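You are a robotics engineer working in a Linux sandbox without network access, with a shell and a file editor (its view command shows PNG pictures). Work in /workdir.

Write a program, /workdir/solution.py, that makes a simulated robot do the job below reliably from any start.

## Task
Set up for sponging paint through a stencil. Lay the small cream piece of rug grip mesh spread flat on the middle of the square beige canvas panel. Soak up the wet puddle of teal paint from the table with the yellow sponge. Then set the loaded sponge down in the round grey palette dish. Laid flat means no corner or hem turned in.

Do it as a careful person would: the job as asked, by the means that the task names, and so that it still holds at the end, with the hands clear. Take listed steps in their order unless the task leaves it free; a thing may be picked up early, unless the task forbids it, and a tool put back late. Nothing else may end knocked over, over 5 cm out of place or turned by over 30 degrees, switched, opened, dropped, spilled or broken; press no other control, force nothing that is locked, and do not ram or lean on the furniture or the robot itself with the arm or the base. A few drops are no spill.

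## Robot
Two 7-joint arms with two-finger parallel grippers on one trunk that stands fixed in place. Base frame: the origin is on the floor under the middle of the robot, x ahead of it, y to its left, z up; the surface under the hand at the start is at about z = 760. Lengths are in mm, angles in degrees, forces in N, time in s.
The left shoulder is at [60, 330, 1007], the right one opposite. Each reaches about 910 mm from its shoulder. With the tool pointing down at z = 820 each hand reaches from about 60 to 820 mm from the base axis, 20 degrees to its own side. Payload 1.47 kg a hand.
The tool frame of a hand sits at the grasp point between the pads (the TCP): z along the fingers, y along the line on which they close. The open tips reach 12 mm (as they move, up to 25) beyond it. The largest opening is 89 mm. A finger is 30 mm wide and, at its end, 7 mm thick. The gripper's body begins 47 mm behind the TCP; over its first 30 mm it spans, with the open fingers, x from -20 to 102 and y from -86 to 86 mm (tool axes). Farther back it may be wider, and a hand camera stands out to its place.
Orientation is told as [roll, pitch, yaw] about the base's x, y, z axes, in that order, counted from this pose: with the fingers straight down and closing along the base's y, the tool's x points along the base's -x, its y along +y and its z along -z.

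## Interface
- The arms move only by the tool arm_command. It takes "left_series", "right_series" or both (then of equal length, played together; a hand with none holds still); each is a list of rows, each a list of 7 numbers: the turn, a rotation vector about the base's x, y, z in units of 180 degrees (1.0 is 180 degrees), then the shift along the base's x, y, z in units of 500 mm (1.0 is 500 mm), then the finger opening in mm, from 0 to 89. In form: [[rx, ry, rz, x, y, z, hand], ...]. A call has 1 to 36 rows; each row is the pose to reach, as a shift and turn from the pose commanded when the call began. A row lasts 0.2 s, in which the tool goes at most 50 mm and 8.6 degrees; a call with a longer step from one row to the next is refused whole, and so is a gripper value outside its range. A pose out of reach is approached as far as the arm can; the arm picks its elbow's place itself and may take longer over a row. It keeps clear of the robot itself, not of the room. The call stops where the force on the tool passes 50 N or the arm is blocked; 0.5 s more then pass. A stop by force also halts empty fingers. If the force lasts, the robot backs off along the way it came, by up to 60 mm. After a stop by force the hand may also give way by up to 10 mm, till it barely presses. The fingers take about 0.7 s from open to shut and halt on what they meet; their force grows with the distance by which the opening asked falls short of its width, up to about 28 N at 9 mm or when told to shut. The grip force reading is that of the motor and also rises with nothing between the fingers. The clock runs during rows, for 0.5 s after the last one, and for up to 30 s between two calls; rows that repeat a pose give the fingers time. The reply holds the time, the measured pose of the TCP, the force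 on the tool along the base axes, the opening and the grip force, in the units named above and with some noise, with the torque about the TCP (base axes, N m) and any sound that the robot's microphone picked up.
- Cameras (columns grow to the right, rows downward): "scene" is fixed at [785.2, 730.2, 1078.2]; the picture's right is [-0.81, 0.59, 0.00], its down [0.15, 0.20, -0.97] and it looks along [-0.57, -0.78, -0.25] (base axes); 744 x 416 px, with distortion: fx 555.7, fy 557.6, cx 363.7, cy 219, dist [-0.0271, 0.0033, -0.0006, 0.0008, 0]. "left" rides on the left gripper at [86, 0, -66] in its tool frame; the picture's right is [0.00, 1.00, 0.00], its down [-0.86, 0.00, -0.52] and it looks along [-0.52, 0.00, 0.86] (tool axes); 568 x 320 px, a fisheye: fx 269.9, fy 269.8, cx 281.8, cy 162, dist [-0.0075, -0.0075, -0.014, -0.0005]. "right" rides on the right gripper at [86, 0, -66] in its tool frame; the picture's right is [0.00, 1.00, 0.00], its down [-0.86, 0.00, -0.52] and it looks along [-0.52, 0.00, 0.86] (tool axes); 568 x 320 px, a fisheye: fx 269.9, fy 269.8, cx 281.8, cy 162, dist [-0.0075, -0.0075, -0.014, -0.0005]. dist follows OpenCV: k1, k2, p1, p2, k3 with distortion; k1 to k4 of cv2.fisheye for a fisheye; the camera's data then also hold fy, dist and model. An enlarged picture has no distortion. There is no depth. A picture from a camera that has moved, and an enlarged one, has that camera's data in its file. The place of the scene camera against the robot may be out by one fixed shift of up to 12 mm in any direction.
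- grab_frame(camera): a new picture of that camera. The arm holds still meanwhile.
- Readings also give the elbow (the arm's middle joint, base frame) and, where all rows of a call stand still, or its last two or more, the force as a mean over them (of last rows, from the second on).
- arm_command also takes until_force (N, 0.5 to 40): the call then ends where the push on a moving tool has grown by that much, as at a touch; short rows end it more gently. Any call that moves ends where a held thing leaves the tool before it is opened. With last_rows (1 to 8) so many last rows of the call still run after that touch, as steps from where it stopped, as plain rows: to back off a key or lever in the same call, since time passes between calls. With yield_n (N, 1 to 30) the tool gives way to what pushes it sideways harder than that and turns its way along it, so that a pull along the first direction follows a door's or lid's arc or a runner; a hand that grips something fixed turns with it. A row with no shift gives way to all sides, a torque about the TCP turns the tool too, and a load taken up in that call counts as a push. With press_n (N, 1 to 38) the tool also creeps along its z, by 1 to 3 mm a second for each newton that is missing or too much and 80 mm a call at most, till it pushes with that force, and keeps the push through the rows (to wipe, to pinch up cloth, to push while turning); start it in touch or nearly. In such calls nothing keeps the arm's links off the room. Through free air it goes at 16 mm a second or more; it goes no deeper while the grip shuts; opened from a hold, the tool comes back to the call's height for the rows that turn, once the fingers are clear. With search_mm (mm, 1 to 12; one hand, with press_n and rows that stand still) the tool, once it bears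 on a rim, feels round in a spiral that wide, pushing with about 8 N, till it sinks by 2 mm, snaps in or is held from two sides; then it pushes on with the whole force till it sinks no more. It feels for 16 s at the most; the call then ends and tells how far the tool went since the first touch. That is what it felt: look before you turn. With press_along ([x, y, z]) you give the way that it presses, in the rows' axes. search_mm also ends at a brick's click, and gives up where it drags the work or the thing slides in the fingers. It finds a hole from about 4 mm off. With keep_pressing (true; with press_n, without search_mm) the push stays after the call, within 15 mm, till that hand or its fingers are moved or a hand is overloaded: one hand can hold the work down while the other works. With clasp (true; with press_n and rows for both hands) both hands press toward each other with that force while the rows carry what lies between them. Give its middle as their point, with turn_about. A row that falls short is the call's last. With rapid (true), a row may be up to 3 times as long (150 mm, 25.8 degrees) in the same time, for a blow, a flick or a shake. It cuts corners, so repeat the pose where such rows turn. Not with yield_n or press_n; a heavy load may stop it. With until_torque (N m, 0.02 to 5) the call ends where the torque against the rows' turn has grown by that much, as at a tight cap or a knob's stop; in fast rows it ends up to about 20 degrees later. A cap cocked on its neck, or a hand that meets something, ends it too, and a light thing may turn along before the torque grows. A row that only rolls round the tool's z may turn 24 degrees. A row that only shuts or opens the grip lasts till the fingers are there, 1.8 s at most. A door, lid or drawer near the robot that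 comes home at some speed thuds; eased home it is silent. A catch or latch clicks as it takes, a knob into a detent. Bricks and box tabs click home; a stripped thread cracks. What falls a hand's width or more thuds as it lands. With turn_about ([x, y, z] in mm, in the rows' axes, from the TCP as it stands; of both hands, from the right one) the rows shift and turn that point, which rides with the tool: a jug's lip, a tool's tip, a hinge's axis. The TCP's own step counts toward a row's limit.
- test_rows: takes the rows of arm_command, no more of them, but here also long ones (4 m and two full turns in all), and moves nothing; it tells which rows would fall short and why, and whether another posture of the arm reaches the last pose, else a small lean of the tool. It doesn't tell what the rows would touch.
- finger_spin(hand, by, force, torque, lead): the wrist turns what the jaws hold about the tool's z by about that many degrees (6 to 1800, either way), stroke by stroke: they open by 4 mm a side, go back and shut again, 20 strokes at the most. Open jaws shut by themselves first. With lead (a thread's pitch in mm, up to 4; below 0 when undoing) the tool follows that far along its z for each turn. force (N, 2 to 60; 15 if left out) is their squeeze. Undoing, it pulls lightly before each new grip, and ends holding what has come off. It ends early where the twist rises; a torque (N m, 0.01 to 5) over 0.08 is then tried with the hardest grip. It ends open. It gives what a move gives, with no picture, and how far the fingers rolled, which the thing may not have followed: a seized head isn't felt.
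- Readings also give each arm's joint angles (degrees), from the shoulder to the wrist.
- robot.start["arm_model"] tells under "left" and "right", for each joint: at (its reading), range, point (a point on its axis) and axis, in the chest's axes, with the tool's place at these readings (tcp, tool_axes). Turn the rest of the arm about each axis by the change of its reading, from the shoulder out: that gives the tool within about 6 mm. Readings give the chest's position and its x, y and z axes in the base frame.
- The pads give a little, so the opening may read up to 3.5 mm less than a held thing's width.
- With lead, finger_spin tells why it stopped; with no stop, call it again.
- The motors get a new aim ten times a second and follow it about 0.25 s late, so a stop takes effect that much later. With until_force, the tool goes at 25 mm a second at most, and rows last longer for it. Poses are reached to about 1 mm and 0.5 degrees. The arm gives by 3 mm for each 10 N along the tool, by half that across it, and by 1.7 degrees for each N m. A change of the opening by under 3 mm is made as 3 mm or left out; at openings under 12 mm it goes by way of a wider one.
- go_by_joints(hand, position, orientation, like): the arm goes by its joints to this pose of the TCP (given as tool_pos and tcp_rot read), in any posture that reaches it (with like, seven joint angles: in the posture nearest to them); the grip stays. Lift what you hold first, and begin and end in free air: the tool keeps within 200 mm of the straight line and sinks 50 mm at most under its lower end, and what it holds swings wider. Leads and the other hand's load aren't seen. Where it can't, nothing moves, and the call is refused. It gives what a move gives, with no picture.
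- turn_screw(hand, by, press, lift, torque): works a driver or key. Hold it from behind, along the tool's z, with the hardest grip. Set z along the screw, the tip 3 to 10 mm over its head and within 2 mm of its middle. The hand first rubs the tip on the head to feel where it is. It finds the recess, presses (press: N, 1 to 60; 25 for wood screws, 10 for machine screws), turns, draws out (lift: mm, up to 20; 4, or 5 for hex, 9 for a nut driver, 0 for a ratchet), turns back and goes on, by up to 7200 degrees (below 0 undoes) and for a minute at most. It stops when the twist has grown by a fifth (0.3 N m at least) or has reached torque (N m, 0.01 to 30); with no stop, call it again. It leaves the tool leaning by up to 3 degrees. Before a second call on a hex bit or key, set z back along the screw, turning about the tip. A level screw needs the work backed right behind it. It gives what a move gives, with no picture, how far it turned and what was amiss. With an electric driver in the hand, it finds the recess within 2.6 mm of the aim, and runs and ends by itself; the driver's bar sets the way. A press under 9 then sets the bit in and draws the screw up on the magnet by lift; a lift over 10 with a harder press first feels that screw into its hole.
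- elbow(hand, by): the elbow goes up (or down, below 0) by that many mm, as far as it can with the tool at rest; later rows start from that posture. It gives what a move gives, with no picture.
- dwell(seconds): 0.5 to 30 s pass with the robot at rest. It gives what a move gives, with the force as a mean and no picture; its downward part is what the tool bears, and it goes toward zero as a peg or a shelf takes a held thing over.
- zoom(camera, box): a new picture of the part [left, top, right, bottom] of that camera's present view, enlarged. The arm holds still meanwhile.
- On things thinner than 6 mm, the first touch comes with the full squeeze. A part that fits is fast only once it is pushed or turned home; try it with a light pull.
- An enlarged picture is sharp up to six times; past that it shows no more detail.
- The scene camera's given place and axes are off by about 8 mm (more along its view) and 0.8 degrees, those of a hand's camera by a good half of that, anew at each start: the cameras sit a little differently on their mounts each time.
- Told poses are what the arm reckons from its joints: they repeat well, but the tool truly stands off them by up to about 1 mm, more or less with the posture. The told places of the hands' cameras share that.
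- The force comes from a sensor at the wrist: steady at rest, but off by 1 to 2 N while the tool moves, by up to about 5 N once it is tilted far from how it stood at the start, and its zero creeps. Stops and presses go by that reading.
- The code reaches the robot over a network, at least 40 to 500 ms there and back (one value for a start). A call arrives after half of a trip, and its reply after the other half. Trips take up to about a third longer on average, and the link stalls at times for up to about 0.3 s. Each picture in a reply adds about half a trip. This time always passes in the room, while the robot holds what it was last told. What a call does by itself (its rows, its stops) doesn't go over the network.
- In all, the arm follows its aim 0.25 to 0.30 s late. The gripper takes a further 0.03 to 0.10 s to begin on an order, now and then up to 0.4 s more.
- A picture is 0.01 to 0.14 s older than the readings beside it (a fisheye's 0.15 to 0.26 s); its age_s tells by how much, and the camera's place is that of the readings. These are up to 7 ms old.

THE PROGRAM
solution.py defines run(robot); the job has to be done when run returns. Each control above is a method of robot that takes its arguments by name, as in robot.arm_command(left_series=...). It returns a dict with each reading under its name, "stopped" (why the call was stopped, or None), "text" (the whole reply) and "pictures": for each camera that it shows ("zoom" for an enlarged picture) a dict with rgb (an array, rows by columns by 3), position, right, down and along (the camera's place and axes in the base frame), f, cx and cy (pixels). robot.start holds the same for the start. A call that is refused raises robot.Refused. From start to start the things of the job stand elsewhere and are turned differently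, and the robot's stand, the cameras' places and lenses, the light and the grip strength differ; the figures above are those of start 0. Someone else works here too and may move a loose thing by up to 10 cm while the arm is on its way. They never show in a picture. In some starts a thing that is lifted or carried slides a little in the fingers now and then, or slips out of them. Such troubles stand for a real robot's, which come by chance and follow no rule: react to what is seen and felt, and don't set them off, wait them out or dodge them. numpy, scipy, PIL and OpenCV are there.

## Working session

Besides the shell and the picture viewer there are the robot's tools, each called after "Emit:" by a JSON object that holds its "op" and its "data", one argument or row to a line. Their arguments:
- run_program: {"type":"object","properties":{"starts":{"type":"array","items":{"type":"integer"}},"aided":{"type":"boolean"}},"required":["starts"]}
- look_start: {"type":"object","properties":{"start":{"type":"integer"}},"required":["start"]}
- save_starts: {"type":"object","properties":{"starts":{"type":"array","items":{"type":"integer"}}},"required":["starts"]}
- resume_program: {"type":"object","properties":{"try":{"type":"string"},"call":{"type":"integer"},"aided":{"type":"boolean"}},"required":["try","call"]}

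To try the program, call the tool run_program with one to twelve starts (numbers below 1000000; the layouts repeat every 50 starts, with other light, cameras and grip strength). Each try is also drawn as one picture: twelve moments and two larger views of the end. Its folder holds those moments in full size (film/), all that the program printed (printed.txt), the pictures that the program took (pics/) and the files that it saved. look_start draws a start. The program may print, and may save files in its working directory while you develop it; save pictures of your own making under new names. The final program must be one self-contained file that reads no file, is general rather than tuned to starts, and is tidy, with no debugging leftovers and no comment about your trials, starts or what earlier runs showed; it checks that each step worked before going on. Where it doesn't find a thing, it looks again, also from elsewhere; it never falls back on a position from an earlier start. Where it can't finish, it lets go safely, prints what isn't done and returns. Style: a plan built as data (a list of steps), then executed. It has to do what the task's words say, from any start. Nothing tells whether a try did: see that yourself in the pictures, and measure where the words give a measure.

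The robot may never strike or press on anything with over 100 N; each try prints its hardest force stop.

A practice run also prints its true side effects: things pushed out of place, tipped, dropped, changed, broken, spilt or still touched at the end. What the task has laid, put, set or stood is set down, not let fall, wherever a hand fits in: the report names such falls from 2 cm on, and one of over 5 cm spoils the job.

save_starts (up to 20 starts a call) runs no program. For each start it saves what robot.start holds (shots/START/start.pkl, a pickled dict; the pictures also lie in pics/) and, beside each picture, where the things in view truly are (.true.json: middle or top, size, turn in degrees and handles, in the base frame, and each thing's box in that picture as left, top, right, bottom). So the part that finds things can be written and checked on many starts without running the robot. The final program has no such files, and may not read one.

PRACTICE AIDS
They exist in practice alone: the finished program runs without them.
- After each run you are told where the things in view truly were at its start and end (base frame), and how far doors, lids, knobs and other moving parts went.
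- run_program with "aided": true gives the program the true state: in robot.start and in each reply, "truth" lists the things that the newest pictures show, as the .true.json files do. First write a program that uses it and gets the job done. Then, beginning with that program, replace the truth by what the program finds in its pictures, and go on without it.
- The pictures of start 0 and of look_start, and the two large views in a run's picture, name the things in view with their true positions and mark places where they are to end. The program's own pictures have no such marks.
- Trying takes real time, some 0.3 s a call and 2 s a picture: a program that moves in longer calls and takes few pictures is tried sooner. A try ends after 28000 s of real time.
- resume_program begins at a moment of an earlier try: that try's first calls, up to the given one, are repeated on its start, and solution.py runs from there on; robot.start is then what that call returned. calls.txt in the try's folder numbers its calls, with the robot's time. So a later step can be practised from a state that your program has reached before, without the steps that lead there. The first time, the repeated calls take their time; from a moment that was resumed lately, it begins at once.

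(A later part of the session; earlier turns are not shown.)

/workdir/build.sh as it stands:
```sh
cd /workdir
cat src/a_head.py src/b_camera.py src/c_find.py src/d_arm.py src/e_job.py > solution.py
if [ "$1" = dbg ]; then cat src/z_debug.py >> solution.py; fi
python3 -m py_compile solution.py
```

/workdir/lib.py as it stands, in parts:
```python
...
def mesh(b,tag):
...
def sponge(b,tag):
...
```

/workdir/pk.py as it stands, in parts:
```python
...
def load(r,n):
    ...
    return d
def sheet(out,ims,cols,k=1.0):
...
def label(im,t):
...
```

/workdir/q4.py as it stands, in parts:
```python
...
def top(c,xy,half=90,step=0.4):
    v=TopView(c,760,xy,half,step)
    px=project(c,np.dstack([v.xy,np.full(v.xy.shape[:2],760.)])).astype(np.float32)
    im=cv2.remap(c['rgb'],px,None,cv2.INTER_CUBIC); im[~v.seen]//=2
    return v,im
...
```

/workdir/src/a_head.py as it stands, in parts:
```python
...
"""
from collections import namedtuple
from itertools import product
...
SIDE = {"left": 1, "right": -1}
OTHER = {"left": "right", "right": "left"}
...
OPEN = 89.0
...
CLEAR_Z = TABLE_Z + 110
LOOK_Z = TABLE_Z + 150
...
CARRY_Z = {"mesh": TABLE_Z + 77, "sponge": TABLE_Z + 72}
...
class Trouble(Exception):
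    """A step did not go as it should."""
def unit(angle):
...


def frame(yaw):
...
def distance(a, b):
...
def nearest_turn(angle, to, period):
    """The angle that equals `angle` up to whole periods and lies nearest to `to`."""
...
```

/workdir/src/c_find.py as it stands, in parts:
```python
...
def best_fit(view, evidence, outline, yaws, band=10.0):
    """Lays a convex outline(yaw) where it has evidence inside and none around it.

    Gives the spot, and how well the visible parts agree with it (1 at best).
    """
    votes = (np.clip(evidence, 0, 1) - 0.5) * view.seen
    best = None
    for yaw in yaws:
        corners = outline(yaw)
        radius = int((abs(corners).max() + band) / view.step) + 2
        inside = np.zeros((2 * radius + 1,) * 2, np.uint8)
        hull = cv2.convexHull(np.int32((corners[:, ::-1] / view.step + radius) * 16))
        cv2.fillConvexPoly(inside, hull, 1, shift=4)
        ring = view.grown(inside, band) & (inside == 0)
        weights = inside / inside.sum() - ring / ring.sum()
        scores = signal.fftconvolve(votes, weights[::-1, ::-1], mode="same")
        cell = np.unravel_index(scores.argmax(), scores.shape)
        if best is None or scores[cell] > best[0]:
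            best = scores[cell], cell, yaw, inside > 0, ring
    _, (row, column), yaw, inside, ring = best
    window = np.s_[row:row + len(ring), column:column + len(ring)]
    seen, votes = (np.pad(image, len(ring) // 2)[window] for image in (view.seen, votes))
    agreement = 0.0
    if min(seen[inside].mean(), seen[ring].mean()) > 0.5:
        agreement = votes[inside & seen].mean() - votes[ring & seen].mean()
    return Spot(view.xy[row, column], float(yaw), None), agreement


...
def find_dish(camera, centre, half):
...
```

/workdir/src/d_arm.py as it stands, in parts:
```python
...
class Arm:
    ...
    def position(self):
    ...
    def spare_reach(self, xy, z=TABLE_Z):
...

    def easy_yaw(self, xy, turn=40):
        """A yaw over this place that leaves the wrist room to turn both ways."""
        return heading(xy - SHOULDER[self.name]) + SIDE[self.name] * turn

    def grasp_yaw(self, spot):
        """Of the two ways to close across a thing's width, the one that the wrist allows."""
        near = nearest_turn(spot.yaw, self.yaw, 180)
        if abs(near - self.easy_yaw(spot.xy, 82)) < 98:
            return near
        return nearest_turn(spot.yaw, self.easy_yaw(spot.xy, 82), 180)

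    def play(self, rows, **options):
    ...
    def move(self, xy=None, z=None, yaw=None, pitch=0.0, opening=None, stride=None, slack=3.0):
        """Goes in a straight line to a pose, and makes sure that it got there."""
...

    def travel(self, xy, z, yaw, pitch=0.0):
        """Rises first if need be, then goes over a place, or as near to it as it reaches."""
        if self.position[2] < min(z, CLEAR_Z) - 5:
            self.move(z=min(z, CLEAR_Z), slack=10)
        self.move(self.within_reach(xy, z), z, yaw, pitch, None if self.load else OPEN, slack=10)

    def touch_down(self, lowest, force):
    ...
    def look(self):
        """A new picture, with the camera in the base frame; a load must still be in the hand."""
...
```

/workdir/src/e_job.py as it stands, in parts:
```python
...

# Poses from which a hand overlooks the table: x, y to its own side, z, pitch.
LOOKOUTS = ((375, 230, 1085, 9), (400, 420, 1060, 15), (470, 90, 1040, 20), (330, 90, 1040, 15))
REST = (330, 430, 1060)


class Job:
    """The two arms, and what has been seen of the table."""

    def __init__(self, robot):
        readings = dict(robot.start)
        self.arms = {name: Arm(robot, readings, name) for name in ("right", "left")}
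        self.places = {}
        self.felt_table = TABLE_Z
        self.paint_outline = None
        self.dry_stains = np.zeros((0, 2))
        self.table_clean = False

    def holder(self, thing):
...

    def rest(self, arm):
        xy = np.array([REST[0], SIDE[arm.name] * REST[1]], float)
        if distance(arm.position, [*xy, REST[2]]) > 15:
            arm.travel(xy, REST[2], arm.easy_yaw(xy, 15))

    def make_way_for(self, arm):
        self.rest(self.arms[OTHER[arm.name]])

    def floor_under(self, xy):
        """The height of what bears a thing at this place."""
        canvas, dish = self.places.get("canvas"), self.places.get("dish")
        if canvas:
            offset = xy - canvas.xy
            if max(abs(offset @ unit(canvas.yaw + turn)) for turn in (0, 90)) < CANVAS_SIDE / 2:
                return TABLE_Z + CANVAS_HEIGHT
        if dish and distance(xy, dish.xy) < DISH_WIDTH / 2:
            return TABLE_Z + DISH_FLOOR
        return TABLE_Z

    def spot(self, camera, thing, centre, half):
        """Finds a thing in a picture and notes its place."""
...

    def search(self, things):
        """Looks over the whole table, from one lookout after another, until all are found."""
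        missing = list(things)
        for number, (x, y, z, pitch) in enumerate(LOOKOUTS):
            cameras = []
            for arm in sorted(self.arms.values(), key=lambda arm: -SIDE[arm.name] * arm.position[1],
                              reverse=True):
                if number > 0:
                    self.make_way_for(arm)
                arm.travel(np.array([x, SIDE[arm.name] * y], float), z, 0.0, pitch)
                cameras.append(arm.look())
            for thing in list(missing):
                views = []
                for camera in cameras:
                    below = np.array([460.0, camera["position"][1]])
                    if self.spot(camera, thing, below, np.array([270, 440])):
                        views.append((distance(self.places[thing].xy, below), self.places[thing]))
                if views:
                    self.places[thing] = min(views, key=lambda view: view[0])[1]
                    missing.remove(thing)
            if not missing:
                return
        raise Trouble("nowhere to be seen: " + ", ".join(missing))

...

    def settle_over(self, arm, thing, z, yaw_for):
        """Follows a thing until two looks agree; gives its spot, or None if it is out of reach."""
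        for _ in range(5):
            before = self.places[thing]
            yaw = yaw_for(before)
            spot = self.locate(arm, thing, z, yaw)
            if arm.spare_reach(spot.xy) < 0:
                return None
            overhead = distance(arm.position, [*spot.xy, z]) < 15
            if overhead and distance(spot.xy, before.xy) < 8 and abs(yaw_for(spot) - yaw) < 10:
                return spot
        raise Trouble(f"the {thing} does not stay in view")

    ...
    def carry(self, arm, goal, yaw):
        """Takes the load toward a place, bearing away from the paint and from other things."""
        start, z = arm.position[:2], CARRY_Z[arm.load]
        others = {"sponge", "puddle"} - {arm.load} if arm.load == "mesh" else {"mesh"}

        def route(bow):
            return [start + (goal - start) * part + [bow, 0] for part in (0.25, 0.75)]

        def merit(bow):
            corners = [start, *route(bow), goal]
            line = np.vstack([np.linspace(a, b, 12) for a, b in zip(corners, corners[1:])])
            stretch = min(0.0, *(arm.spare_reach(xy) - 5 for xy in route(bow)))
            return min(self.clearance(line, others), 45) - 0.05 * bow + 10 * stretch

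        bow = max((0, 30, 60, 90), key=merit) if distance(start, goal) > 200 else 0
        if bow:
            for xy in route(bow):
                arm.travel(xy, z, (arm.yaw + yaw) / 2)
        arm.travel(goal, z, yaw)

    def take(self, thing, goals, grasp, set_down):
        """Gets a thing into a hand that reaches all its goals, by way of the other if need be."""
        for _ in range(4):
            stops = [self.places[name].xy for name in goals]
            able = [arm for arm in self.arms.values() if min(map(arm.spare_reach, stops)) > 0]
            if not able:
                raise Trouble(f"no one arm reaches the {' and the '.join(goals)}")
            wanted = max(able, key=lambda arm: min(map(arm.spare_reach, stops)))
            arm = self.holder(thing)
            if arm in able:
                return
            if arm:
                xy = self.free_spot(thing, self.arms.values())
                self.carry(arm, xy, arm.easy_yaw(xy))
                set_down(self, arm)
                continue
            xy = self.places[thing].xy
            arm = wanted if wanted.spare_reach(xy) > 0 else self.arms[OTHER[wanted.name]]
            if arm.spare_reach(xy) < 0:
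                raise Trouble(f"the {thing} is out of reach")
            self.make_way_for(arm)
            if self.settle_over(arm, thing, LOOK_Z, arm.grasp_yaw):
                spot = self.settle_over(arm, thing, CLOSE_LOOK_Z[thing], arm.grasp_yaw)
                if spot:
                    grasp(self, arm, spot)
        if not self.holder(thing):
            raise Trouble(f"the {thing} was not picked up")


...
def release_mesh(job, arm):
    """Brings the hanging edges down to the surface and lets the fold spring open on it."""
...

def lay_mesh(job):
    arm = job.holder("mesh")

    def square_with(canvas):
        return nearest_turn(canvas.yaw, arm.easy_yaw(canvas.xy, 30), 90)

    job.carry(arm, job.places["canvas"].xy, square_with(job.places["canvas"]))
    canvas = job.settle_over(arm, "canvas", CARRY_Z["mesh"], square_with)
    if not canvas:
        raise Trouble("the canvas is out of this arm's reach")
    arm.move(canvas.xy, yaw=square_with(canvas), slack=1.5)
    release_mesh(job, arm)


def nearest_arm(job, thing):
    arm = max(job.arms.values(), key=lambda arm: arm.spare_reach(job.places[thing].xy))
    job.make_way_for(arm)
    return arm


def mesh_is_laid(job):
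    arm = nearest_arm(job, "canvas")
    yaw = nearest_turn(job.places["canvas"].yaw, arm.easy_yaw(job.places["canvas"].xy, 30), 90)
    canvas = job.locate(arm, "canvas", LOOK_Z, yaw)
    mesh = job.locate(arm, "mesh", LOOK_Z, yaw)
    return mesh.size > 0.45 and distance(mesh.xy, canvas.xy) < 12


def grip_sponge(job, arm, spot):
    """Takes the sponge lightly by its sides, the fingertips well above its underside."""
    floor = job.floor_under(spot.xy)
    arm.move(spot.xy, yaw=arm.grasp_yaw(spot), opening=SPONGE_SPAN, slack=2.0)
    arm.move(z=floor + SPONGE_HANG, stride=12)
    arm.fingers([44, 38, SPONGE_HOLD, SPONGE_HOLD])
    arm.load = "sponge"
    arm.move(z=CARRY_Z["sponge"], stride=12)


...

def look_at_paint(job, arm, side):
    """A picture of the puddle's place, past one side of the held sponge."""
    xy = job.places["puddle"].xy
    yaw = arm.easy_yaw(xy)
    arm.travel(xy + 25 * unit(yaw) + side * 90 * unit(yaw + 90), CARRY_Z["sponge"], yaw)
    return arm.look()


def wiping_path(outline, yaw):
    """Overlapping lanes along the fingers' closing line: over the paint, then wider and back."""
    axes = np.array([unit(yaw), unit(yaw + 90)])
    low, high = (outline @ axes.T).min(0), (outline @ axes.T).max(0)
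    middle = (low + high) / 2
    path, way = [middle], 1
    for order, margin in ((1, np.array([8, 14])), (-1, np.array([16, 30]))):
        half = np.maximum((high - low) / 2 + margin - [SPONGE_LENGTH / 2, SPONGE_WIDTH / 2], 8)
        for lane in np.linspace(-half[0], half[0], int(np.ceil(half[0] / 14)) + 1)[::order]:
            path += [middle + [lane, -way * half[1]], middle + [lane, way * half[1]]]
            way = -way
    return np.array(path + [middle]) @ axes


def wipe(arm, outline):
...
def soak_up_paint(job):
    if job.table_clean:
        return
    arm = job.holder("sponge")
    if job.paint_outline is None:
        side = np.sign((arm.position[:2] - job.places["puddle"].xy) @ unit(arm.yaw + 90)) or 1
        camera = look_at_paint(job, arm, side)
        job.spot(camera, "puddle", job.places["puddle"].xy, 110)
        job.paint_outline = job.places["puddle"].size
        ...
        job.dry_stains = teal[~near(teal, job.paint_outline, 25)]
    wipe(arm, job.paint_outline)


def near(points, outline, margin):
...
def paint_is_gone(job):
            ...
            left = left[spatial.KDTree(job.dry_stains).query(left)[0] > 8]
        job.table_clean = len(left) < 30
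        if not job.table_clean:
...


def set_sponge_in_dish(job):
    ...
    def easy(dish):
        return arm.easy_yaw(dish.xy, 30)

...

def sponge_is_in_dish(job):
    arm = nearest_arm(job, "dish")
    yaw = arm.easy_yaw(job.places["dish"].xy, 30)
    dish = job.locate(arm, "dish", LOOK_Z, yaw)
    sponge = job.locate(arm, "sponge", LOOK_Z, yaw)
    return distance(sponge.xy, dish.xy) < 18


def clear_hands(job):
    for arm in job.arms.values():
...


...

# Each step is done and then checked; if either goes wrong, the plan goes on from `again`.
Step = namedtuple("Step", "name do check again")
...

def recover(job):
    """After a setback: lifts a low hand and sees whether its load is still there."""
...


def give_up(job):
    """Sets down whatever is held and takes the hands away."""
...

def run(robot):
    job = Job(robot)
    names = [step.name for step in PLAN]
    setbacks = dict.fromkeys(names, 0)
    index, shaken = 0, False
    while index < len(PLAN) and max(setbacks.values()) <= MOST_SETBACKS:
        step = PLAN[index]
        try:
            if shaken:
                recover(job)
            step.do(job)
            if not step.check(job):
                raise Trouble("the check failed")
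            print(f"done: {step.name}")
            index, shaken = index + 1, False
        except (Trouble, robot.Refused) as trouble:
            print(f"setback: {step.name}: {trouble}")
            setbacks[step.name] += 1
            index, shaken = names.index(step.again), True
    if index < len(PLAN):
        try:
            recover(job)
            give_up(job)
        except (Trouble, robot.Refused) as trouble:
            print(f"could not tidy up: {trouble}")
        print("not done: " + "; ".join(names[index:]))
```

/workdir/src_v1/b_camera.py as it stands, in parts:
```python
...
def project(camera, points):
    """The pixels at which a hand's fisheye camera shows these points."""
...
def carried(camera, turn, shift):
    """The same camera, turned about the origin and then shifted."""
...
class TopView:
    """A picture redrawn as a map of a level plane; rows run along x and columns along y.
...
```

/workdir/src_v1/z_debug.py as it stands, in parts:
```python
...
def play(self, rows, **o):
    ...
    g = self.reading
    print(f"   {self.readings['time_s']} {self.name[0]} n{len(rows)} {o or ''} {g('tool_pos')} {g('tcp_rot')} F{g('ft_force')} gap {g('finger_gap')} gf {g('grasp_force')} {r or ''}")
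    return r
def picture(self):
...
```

View /workdir/v/t.png

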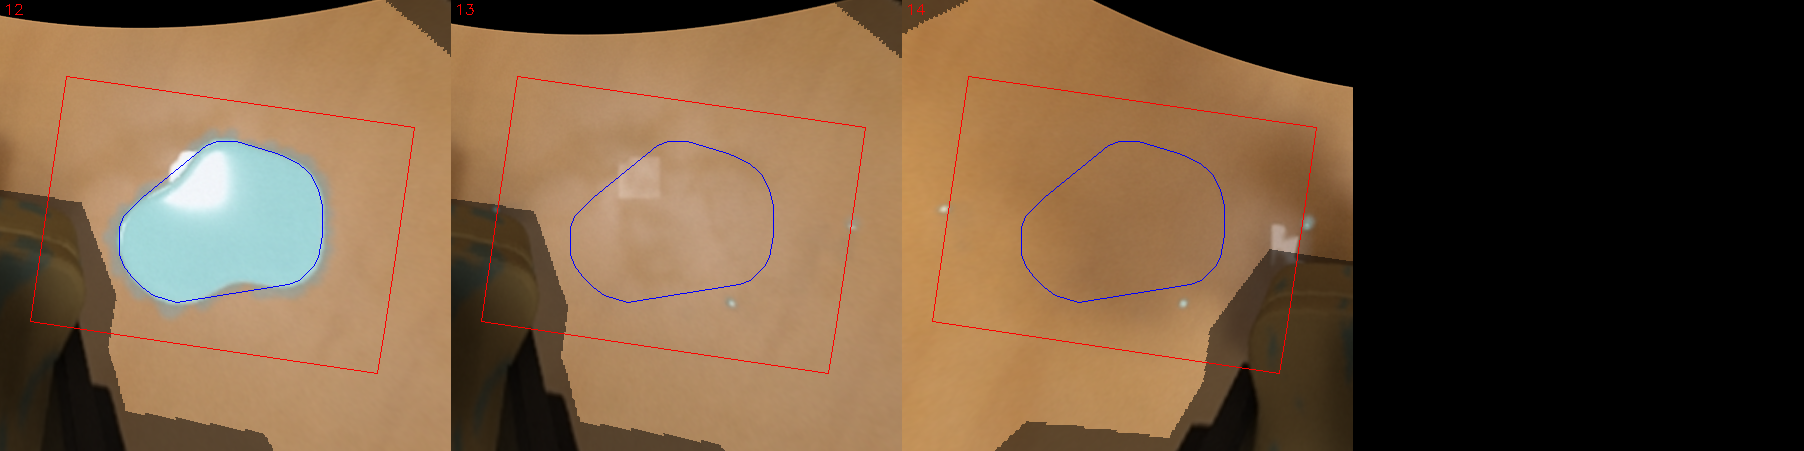

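```bash
cd /workdir && python3 - <<'E'
def sub(path,pairs):
    s=open(path).read()
    for a,b in pairs:
        assert s.count(a)==1,(path,a,s.count(a))
        s=s.replace(a,b)
    open(path,'w').write(s)
sub('src/c_find.py',[("seen[ring].mean()) > 0.5:","seen[ring].mean()) > 0.3:")])
sub('src/d_arm.py',[
("def easy_yaw(self, xy, turn=40):","def easy_yaw(self, xy, turn=45):"),
('''    def grasp_yaw(self, spot):
        """Of the two ways to close across a thing's width, the one that the wrist allows."""
        near = nearest_turn(spot.yaw, self.yaw, 180)
        if abs(near - self.easy_yaw(spot.xy, 82)) < 98:
            return near
        return nearest_turn(spot.yaw, self.easy_yaw(spot.xy, 82), 180)
''','''    def yaw_along(self, spot, period=180):
        """A yaw in line with a thing that the wrist allows; the present one if that will do."""
        middle = self.easy_yaw(spot.xy, 15 + period / 2)
        near = nearest_turn(spot.yaw, self.yaw, period)
        if abs(near - middle) < period / 2 + 8:
            return near
        return nearest_turn(spot.yaw, middle, period)
'''),
('''    def travel(self, xy, z, yaw, pitch=0.0):''','''    def travel(self, xy, z, yaw, pitch=0.0, slack=10.0):'''),
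("None if self.load else OPEN, slack=10)","None if self.load else OPEN,\n                  slack=slack)"),
])
s=open('src/e_job.py').read()
s=s.replace('arm.grasp_yaw','arm.yaw_along')
def between(a,b,new):
    global s
    i=s.index(a); j=s.index(b,i) if b else len(s); s=s[:i]+new+s[j:]
between('# Poses from which','class Job','''# Poses from which a hand overlooks the table: x, y to its own side, z, pitch.
LOOKOUTS = ((375, 230, 1085, 9), (400, 420, 1060, 15), (470, 90, 1040, 20), (330, 90, 1040, 15))
REST = (330, 430, 1060)

# Ways to look at one place: the hand's shift (ahead, aside), its rise and pitch, the width searched.
# A hand with a load stays low and looks past it.
GLANCES = (((0, 0), 0, 0, 140), ((0, 0), 60, 25, 220))
GLANCES_PAST_LOAD = (((0, 0), 0, 0, 140), ((40, 110), 0, 0, 200), ((40, -110), 0, 0, 200),
                     ((110, 0), 0, 0, 200))


''')
between('    def rest(self, arm)','    def floor_under','''    def rest(self, arm):
        xy = np.array([REST[0], SIDE[arm.name] * REST[1]], float)
        if not arm.load and distance(arm.position, [*xy, REST[2]]) > 30:
            arm.travel(xy, REST[2], arm.easy_yaw(xy, 25), slack=30)

    def make_way_for(self, arm):
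        self.rest(self.arms[OTHER[arm.name]])

''')
between('    def search(self','    def settle_over','''    def overview(self, x, y, z, pitch):
        """A picture from each empty hand at this lookout; the one farther across goes first."""
        cameras = []
        for arm in sorted(self.arms.values(), key=lambda arm: SIDE[arm.name] * arm.position[1]):
            if not arm.load:
                if y < 200:
                    self.make_way_for(arm)
                xy = np.array([x, SIDE[arm.name] * y], float)
                arm.travel(xy, z, arm.easy_yaw(xy, 20), pitch, slack=np.inf)
                cameras.append(arm.look())
        return cameras

    def search(self, things):
        """Looks over the whole table, from one lookout after another, until all are found."""
        missing = list(things)
        for lookout in LOOKOUTS:
            cameras = self.overview(*lookout)
            for thing in list(missing):
                views = []
                for camera in cameras:
                    below = np.array([460.0, camera["position"][1]])
                    if self.spot(camera, thing, below, np.array([270, 440])):
                        views.append((distance(self.places[thing].xy, below), self.places[thing]))
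                if views:
                    self.places[thing] = min(views, key=lambda view: view[0])[1]
                    missing.remove(thing)
            if not missing:
                return
        raise Trouble("nowhere to be seen: " + ", ".join(missing))

    def locate(self, arm, thing, z, yaw):
        """Looks at a thing from over its last known place, and farther afield if it is gone."""
        last = self.places[thing].xy
        for shift, rise, pitch, half in GLANCES_PAST_LOAD if arm.load else GLANCES:
            arm.travel(last + shift @ frame(yaw), z + rise, yaw, pitch)
            if self.spot(arm.look(), thing, last, half):
                return self.places[thing]
        self.search([thing])
        self.make_way_for(arm)
        return self.places[thing]

''')
between('        others = {"sponge"','\n\n        def route','        others = {"sponge", "puddle"} if arm.load == "mesh" else {"mesh"}')
between('def lay_mesh','def grip_sponge','''def lay_mesh(job):
    arm = job.holder("mesh")

    def square_with(canvas):
        return arm.yaw_along(canvas, 90)

    job.carry(arm, job.places["canvas"].xy, square_with(job.places["canvas"]))
    canvas = job.settle_over(arm, "canvas", CARRY_Z["mesh"], square_with)
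    if not canvas:
        raise Trouble("the canvas is out of this arm's reach")
    arm.move(canvas.xy, yaw=square_with(canvas), slack=1.5)
    release_mesh(job, arm)


def inspect(job, thing, base, is_right):
    """Whether a thing lies rightly on its base, as seen from above or else from nearer."""
    arm = max(job.arms.values(), key=lambda arm: arm.spare_reach(job.places[base].xy))
    job.make_way_for(arm)
    for z in (LOOK_Z, CLEAR_Z):
        yaw = arm.yaw_along(job.places[base], 90)
        under = job.locate(arm, base, z, yaw)
        upper = job.spot(arm.look(), thing, under.xy, 140) or job.locate(arm, thing, z, yaw)
        if is_right(upper, distance(upper.xy, under.xy)):
            return True
    return False


def mesh_is_laid(job):
    return inspect(job, "mesh", "canvas", lambda mesh, offset: mesh.size > 0.45 and offset < 12)


''')
between('def look_at_paint','def wiping_path','''def look_at_paint(job, arm, side):
    """A picture of the puddle's place, past one side of the held sponge."""
    xy = job.places["puddle"].xy
    yaw = arm.easy_yaw(xy)
    arm.travel(xy + (25, side * 100) @ frame(yaw), CARRY_Z["sponge"], yaw)
    return arm.look()


''')
s=s.replace("    axes = np.array([unit(yaw), unit(yaw + 90)])\n","    axes = frame(yaw)\n")
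s=s.replace("return arm.easy_yaw(dish.xy, 30)","return arm.easy_yaw(dish.xy)")
between('def sponge_is_in_dish','def clear_hands','''def sponge_is_in_dish(job):
    return inspect(job, "sponge", "dish", lambda sponge, offset: offset < 18)


''')
between('# Each step is done','def recover','''# A step is done and then checked; if either goes wrong, its remedy's steps come before a new try.
Step = namedtuple("Step", "name do check remedy")
SURVEY = Step("find the things", survey, all_found, [])
PICK_UP_MESH = Step("pick up the mesh", pick_up_mesh, holds_mesh, [])
LAY_MESH = Step("lay the mesh flat on the middle of the canvas", lay_mesh, mesh_is_laid,
                [PICK_UP_MESH])
PICK_UP_SPONGE = Step("pick up the sponge", pick_up_sponge, holds_sponge, [])
SOAK_UP = Step("soak up the puddle", soak_up_paint, paint_is_gone, [PICK_UP_SPONGE])
SET_SPONGE = Step("set the sponge down in the dish", set_sponge_in_dish, sponge_is_in_dish,
                  [PICK_UP_SPONGE])
REVIEW = Step("see that the mesh has stayed in place", clear_hands, mesh_is_laid,
              [PICK_UP_MESH, LAY_MESH])
CLEAR_HANDS = Step("clear the hands", clear_hands, hands_are_clear, [])

PLAN = [SURVEY, PICK_UP_MESH, LAY_MESH, PICK_UP_SPONGE, SOAK_UP, SET_SPONGE, REVIEW, CLEAR_HANDS]
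MOST_SETBACKS = 5


''')
between('def run(robot)',None,'''def run(robot):
    job = Job(robot)
    to_do, setbacks, shaken = list(PLAN), Counter(), False
    while to_do and setbacks[to_do[0].name] <= MOST_SETBACKS:
        step = to_do[0]
        try:
            if shaken:
                recover(job)
            step.do(job)
            if not step.check(job):
                raise Trouble("the check failed")
            print(f"done: {step.name}")
            to_do, shaken = to_do[1:], False
        except (Trouble, robot.Refused) as trouble:
            print(f"setback: {step.name}: {trouble}")
            setbacks[step.name] += 1
            if setbacks[step.name] <= MOST_SETBACKS:
                to_do = step.remedy + to_do
            shaken = True
    if to_do:
        try:
            recover(job)
            give_up(job)
        except (Trouble, robot.Refused) as trouble:
            print(f"could not tidy up: {trouble}")
        print("not done: " + "; ".join(step.name for step in to_do))
''')
open('src/e_job.py','w').write(s)
sub('src/a_head.py',[("from collections import namedtuple","from collections import Counter, namedtuple")])
s=open('src/z_debug.py').read()
s=s.replace("""    print(f"   {self.readings['time_s']} {self.name[0]} n{len(rows)} {o or ''} {g('tool_pos')} {g('tcp_rot')} F{g('ft_force')} gap {g('finger_gap')} gf {g('grasp_force')} {r or ''}")
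""","""    print(f"   {self.readings['time_s']} {self.name[0]} n{len(rows)} {o or ''} {g('tool_pos')} {g('tcp_rot')} F{g('ft_force')} gap {g('finger_gap')} gf {g('grasp_force')} j7 {g('joint angles')[6]} {(r or '')[:60]}")
    if self.readings['time_s'] > 330: raise RuntimeError('dev time cap')
""")
s+='''
_run = run
def run(robot):
    import sys, io, builtins
    log = open('log.txt', 'w')
    def quiet(*a):
        builtins.print(*a, file=log, flush=True)
        if not str(a[0]).startswith('  ') and not str(a[0]).startswith('done'): builtins.print(*a)
    globals()['print'] = quiet
    _run(robot)
'''
open('src/z_debug.py','w').write(s)
E
sh build.sh dbg; cat > q5.py <<'E'
exec(open('pk.py').read().split("if __name__")[0])
for n in (15,16,17,19,22):
    d=load(10,n); r=find_dish(d['base'],np.array([450,328.]),140); print(n,r)
E
python3 q5.py
```

```text
15 Spot(xy=array([450., 327.]), yaw=0.0, size=None)
16 None
17 Spot(xy=array([448., 327.]), yaw=0.0, size=None)
19 Spot(xy=array([449., 325.]), yaw=0.0, size=None)
22 Spot(xy=array([449., 323.]), yaw=0.0, size=None)
```

Emit:
{"op": "run_program", "data": {
  "starts": [0,1,2,3],
  "aided": true
}}

```text
start 0: the program ran to its end; ended at 149 s after 96 calls; force stops 0; side effects: none; picture: runs/011_start0/film.png
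truly, at the start (base frame, mm): rug grip mesh middle [445.0, 120.0, 761.0], its own corners [[422.0, 153.0, 761.0], [411.0, 98.0, 761.0], [472.0, 86.0, 761.0], [483.0, 141.0, 761.0]], 100% lying open; canvas face top [425.0, -360.0, 764.0], turned -90.0 degrees; sponge middle [307.0, -209.0, 774.0]; palette top [450.0, 328.0, 764.0], turned 55.0 degrees; brayer roller middle [600.0, -365.0, 775.0], turned to 0.3 degrees (shut 0.0, open 360.0); canvas panel middle [425.0, -360.0, 762.0], turned -90.0 degrees; brayer middle [595.0, -431.0, 771.0], turned 86.0 degrees; gear stamp middle [715.0, -355.0, 773.0], turned -86.0 degrees; clock stamp middle [710.0, -430.0, 773.0], turned -97.0 degrees; palette middle [450.0, 328.0, 769.0], turned 55.0 degrees; sepia ink pad lid middle [824.0, -385.0, 776.0], turned to -0.0 degrees (shut 0.0, open 170.0); sepia ink pad middle [827.0, -385.0, 767.0], turned -90.0 degrees; journal page middle [749.0, 18.0, 761.0], its own corners [[620.0, 109.0, 761.0], [631.0, -73.0, 761.0], [873.0, -63.0, 761.0], [870.0, 119.0, 761.0]], 100% lying open; craft mat middle [753.0, 10.0, 760.0], its own corners [[550.0, 262.0, 760.0], [550.0, -242.0, 760.0], [956.0, -242.0, 760.0], [956.0, 262.0, 760.0]], 100% lying open; plywood tag middle [845.0, -515.0, 761.0], turned -93.0 degrees
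truly, at the end (base frame, mm): rug grip mesh middle [427.0, -361.0, 765.0], its own corners [[456.0, -333.0, 765.0], [400.0, -330.0, 765.0], [398.0, -393.0, 765.0], [453.0, -395.0, 765.0]], 100% lying open; canvas face top [425.0, -360.0, 764.0], turned -90.0 degrees; sponge middle [453.0, 328.0, 778.0]; palette top [450.0, 328.0, 764.0], turned 55.0 degrees; canvas panel middle [425.0, -360.0, 762.0], turned -90.0 degrees; palette middle [450.0, 328.0, 769.0], turned 55.0 degrees; brayer middle [595.0, -431.0, 771.0], turned 86.0 degrees; brayer roller middle [600.0, -365.0, 775.0], turned to 0.3 degrees (shut 0.0, open 360.0)
truly, parts that move: brayer roller turns from 0 (shut) to 360 (open) degrees: 0.3 at the start, 0.3 to 0.3 on the way, 0.3 at the end; sepia ink pad lid turns from 0 (shut) to 170 (open) degrees: -0 at the start, -0 to -0 on the way, -0 at the end
setback: soak up the puddle: the check failed

start 1: the program ran to its end; ended at 143 s after 90 calls; force stops 0; side effects: none; picture: runs/011_start1/film.png
truly, at the start (base frame, mm): rug grip mesh middle [495.0, 120.0, 761.0], its own corners [[472.0, 153.0, 761.0], [461.0, 98.0, 761.0], [522.0, 86.0, 761.0], [533.0, 141.0, 761.0]], 100% lying open; canvas face top [475.0, -360.0, 764.0], turned -90.0 degrees; sponge middle [475.0, -245.0, 774.0]; palette top [466.0, 353.0, 764.0], turned -23.0 degrees; canvas panel middle [475.0, -360.0, 762.0], turned -90.0 degrees; brayer roller middle [650.0, -365.0, 775.0], turned to 0.3 degrees (shut 0.0, open 360.0); brayer middle [645.0, -431.0, 771.0], turned 86.0 degrees; gear stamp middle [765.0, -355.0, 773.0], turned -86.0 degrees; palette middle [466.0, 353.0, 769.0], turned -23.0 degrees; clock stamp middle [760.0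, -430.0, 773.0], turned -97.0 degrees
truly, at the end (base frame, mm): rug grip mesh middle [474.0, -358.0, 765.0], its own corners [[505.0, -332.0, 765.0], [450.0, -327.0, 765.0], [443.0, -388.0, 765.0], [499.0, -394.0, 765.0]], 100% lying open; canvas face top [475.0, -360.0, 764.0], turned -90.0 degrees; sponge middle [466.0, 352.0, 778.0]; palette top [466.0, 353.0, 764.0], turned -23.0 degrees; palette middle [466.0, 353.0, 769.0], turned -23.0 degrees; canvas panel middle [475.0, -360.0, 762.0], turned -90.0 degrees; brayer middle [645.0, -431.0, 771.0], turned 86.0 degrees; brayer roller middle [650.0, -365.0, 775.0], turned to 0.3 degrees (shut 0.0, open 360.0)
truly, parts that move: brayer roller turns from 0 (shut) to 360 (open) degrees: 0.3 at the start, 0.3 to 0.3 on the way, 0.3 at the end; sepia ink pad lid turns from 0 (shut) to 170 (open) degrees: -0 at the start, -0 to -0 on the way, -0 at the end

start 2: the program ran to its end; ended at 125 s after 77 calls; force stops 0; side effects: none; picture: runs/011_start2/film.png
truly, at the start (base frame, mm): rug grip mesh middle [395.0, 170.0, 761.0], its own corners [[372.0, 203.0, 761.0], [361.0, 148.0, 761.0], [422.0, 136.0, 761.0], [433.0, 191.0, 761.0]], 100% lying open; canvas face top [375.0, -310.0, 764.0], turned -90.0 degrees; sponge middle [401.0, -111.0, 774.0]; palette top [342.0, 307.0, 764.0], turned -63.0 degrees; canvas panel middle [375.0, -310.0, 762.0], turned -90.0 degrees; brayer roller middle [550.0, -315.0, 775.0], turned to 0.3 degrees (shut 0.0, open 360.0); palette middle [342.0, 307.0, 769.0], turned -63.0 degrees; brayer middle [545.0, -381.0, 771.0], turned 86.0 degrees; gear stamp middle [665.0, -305.0, 773.0], turned -86.0 degrees; clock stamp middle [660.0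, -380.0, 773.0], turned -97.0 degrees; journal page middle [699.0, 68.0, 761.0], its own corners [[570.0, 159.0, 761.0], [581.0, -23.0, 761.0], [823.0, -13.0, 761.0], [820.0, 169.0, 761.0]], 100% lying open; craft mat middle [703.0, 60.0, 760.0], its own corners [[500.0, 312.0, 760.0], [500.0, -192.0, 760.0], [906.0, -192.0, 760.0], [906.0, 312.0, 760.0]], 100% lying open; teal paint flip lid middle [822.0, -96.0, 855.0], turned to -0.0 degrees (shut 0.0, open 160.0); bottle cap middle [823.0, -95.0, 846.0], turned -23.0 degrees; white paint flip lid middle [831.0, -63.0, 855.0], turned to -0.0 degrees (shut 0.0, open 160.0)
truly, at the end (base frame, mm): rug grip mesh middle [380.0, -312.0, 765.0], its own corners [[411.0, -286.0, 765.0], [356.0, -280.0, 765.0], [349.0, -342.0, 765.0], [404.0, -348.0, 765.0]], 100% lying open; canvas face top [375.0, -310.0, 764.0], turned -90.0 degrees; sponge middle [342.0, 306.0, 778.0]; palette top [342.0, 307.0, 764.0], turned -63.0 degrees; palette middle [342.0, 307.0, 769.0], turned -63.0 degrees; canvas panel middle [375.0, -310.0, 762.0], turned -90.0 degrees; brayer middle [545.0, -381.0, 771.0], turned 86.0 degrees; brayer roller middle [550.0, -315.0, 775.0], turned to 0.3 degrees (shut 0.0, open 360.0); flat brush middle [614.0, 556.0, 766.0], turned -4.0 degrees; clock stamp middle [660.0, -380.0, 773.0], turned -97.0 degrees; narrow brush middle [609.0, 601.0, 766.0], turned 3.0 degrees
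truly, parts that move: brayer roller turns from 0 (shut) to 360 (open) degrees: 0.3 at the start, 0.3 to 0.3 on the way, 0.3 at the end; teal paint flip lid turns from 0 (shut) to 160 (open) degrees: -0 at the start, -0 to -0 on the way, -0 at the end; white paint flip lid turns from 0 (shut) to 160 (open) degrees: -0 at the start, -0 to -0 on the way, -0 at the end; sepia ink pad lid turns from 0 (shut) to 170 (open) degrees: -0 at the start, -0 to -0 on the way, -0 at the end

start 3: the program ran to its end; ended at 122 s after 77 calls; force stops 0; side effects: none; picture: runs/011_start3/film.png
truly, at the start (base frame, mm): rug grip mesh middle [395.0, 170.0, 761.0], its own corners [[372.0, 203.0, 761.0], [361.0, 148.0, 761.0], [422.0, 136.0, 761.0], [433.0, 191.0, 761.0]], 100% lying open; canvas face top [375.0, -310.0, 764.0], turned -90.0 degrees; sponge middle [397.0, -104.0, 774.0]; palette top [311.0, 312.0, 764.0], turned 164.0 degrees; canvas panel middle [375.0, -310.0, 762.0], turned -90.0 degrees; brayer roller middle [550.0, -315.0, 775.0], turned to 0.3 degrees (shut 0.0, open 360.0); brayer middle [545.0, -381.0, 771.0], turned 86.0 degrees; palette middle [311.0, 312.0, 769.0], turned 164.0 degrees; gear stamp middle [665.0, -305.0, 773.0], turned -86.0 degrees; clock stamp middle [660.0, -380.0, 773.0], turned -97.0 degrees
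truly, at the end (base frame, mm): rug grip mesh middle [378.0, -305.0, 765.0], its own corners [[405.0, -276.0, 765.0], [350.0, -276.0, 765.0], [350.0, -338.0, 765.0], [406.0, -338.0, 765.0]], 100% lying open; canvas face top [375.0, -310.0, 764.0], turned -90.0 degrees; sponge middle [308.0, 311.0, 778.0]; palette top [311.0, 312.0, 764.0], turned 164.0 degrees; palette middle [311.0, 312.0, 769.0], turned 164.0 degrees; canvas panel middle [375.0, -310.0, 762.0], turned -90.0 degrees; brayer middle [545.0, -381.0, 771.0], turned 86.0 degrees; brayer roller middle [550.0, -315.0, 775.0], turned to 0.3 degrees (shut 0.0, open 360.0); flat brush middle [614.0, 556.0, 766.0], turned -4.0 degrees; clock stamp middle [660.0, -380.0, 773.0], turned -97.0 degrees; narrow brush middle [609.0, 601.0, 766.0], turned 3.0 degrees
truly, parts that move: brayer roller turns from 0 (shut) to 360 (open) degrees: 0.3 at the start, 0.3 to 0.3 on the way, 0.3 at the end; white paint flip lid turns from 0 (shut) to 160 (open) degrees: -0 at the start, -0 to -0 on the way, -0 at the end; teal paint flip lid turns from 0 (shut) to 160 (open) degrees: -0 at the start, -0 to -0 on the way, -0 at the end; sepia ink pad lid turns from 0 (shut) to 170 (open) degrees: -0 at the start, -0 to -0 on the way, -0 at the end
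```

```bash
cd /workdir && cat > rep.py <<'E'
"""summary of runs: python3 rep.py RUN -> text + v/t.png (mesh check view, paint before / after, dish)"""
import re,os
exec(open('pk.py').read().split("if __name__")[0])
def top(c,xy,z,half=95,step=0.75):
    v=TopView(c,z,xy,half,step)
    px=project(c,np.dstack([v.xy,np.full(v.xy.shape[:2],float(z))])).astype(np.float32)
    im=cv2.remap(c['rgb'],px,None,cv2.INTER_CUBIC); im[~v.seen]//=2
    return im
ims=[]
dirs=sorted(sum([glob.glob(f'runs/{int(a):03d}_*') for a in sys.argv[1:]],[]),key=lambda p:(p[5:8],int(p.split('start')[1])))
for D in dirs:
    L=open(D+'/log.txt').read().splitlines(); pic=0; teal=[]; mesh=[]; pud=None; dish=None; spo=None; j7=[]; gaps=[]; errs={}
    for l in L:
        w=l.split()
        if w[0]=='PIC': pic=int(w[1])
        if w[0]=='TEAL': teal.append((pic,int(w[1])))
        if ' j7 ' in l: j7.append(abs(float(l.split(' j7 ')[1].split()[0])))
        if 'press_n' in l: gaps.append(l.split(' gap ')[1].split()[0])
        if w[0]=='SPOT' and w[2]!='None':
            v=eval(l[l.index('('):l.rindex(')')+1].replace('np.float32','').replace('np.float64',''))
            if w[1]=='mesh': mesh.append((pic,v))
            if w[1]=='puddle': pud=v[0]
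            if w[1]=='dish': dish=(pic,v[0])
    def cam(n):
        d=pickle.load(open(f'{D}/p{n:03d}.pkl','rb')); return carried(d['cam'],d['axes'],d['pos'])
    print(D[5:],'j7max',max(j7),'pinch',gaps,'teal',[t[1] for t in teal],'spread',[m[1][2] if not isinstance(m[1][2],float) else round(m[1][2],2) for m in mesh[2:]],'none',sum('SPOT' in l and l.split()[2]=='None' for l in L[14:]),[l for l in L if l.startswith('setback') or l.startswith('not')])
    row=[np.zeros((5,5,3),np.uint8)]*5
    if mesh: row[0]=label(top(cam(mesh[-1][0]),mesh[-1][1][0],765),D[5:])
    if len(teal)>2: row[1:4]=[top(cam(teal[k][0]),pud,760) for k in(0,-2,-1)]
    if dish: row[4]=top(cam(dish[0]),dish[1],778)
    ims+=row
sheet('v/t.png',ims,10 if len(dirs)>4 else 5,0.75 if len(dirs)>4 else 1)
E
python3 rep.py 11
```

```text
011_start0 j7max 153.2 pinch ['10.8'] teal [4119, 30, 0, 0, 0] spread [0.91, 0.89, 0.91, 0.89] none 0 ['setback: soak up the puddle: the check failed']
011_start1 j7max 173.2 pinch ['10.8'] teal [4712, 6, 4] spread [0.87, 0.89, 0.93, 0.78] none 0 []
011_start2 j7max 157.8 pinch ['9.2'] teal [4442, 9, 7] spread [0.95, 0.9, 0.91, 0.93] none 0 []
011_start3 j7max 166.0 pinch ['9.9'] teal [4112, 8, 0] spread [0.83, 0.72, 0.63, 0.65] none 0 []
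```

View /workdir/v/t.png

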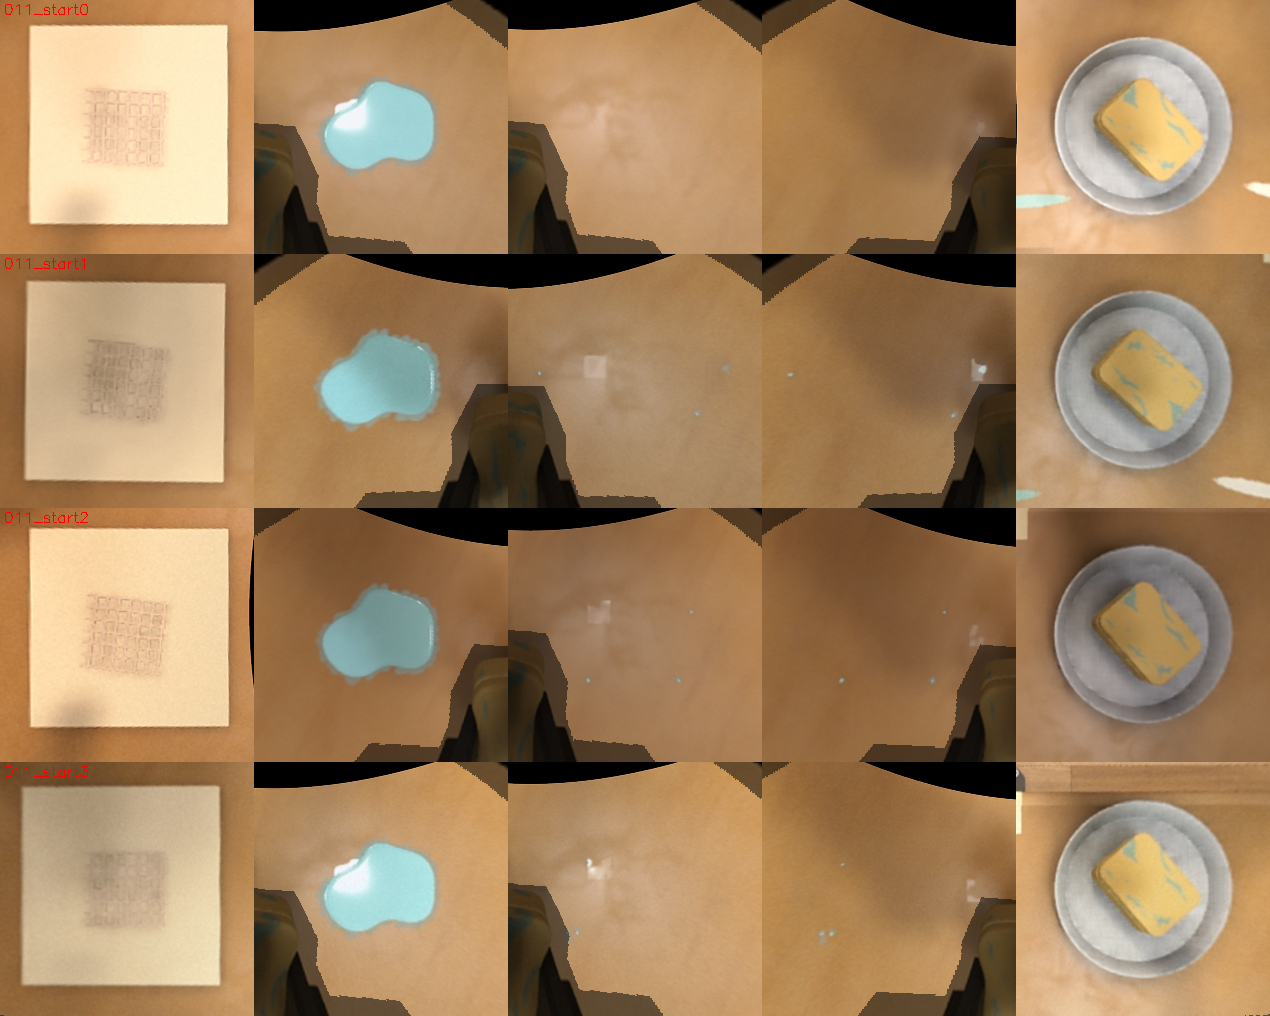

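```bash
cd /workdir && grep -n "j7 -1[67]" runs/011_start[13]/log.txt | cut -c1-140 | head; cat > ed.py <<'E'
def sub(path,pairs):
    s=open(path).read()
    for a,b in pairs:
        assert s.count(a)==1,(path,a,s.count(a))
        s=s.replace(a,b)
    open(path,'w').write(s)
def between(path,a,b,new):
    s=open(path).read(); i=s.index(a); j=s.index(b,i) if b else len(s); open(path,'w').write(s[:i]+new+s[j:])
E
python3 - <<'E'
from ed import *
sub('src/e_job.py',[("        self.table_clean = False\n","        self.wipes = 0\n        self.table_clean = False\n"),
("    wipe(arm, job.paint_outline)\n","    wipe(arm, job.paint_outline)\n    job.wipes += 1\n"),
("job.table_clean = len(left) < 30","job.table_clean = len(left) < (3 if job.wipes < 2 else 30)")])
E
sh build.sh dbg
```

```text
runs/011_start1/log.txt:64:   68.2 r n15  [329.8, -430.2, 1060.4] [0.4, 0.3, -45.0] F[0.1, 0.1, 0.2] gap 88.7 gf 0.1 j7 -173.2 
runs/011_start1/log.txt:132:   142.8 r n7  [329.9, -429.7, 1060.0] [0.3, 0.0, -45.3] F[0.4, -0.5, 0.3] gap 88.7 gf 0.0 j7 -172.9 
runs/011_start3/log.txt:49:   44.8 r n6  [329.4, -430.8, 1059.6] [0.3, -0.1, -45.1] F[-0.2, -0.7, -0.3] gap 88.8 gf 0.1 j7 -166.0 
runs/011_start3/log.txt:117:   122.4 r n7  [330.1, -430.4, 1061.3] [-0.1, -0.1, -45.0] F[-0.3, -0.1, -0.1] gap 88.8 gf 0.0 j7 -166.0 
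```

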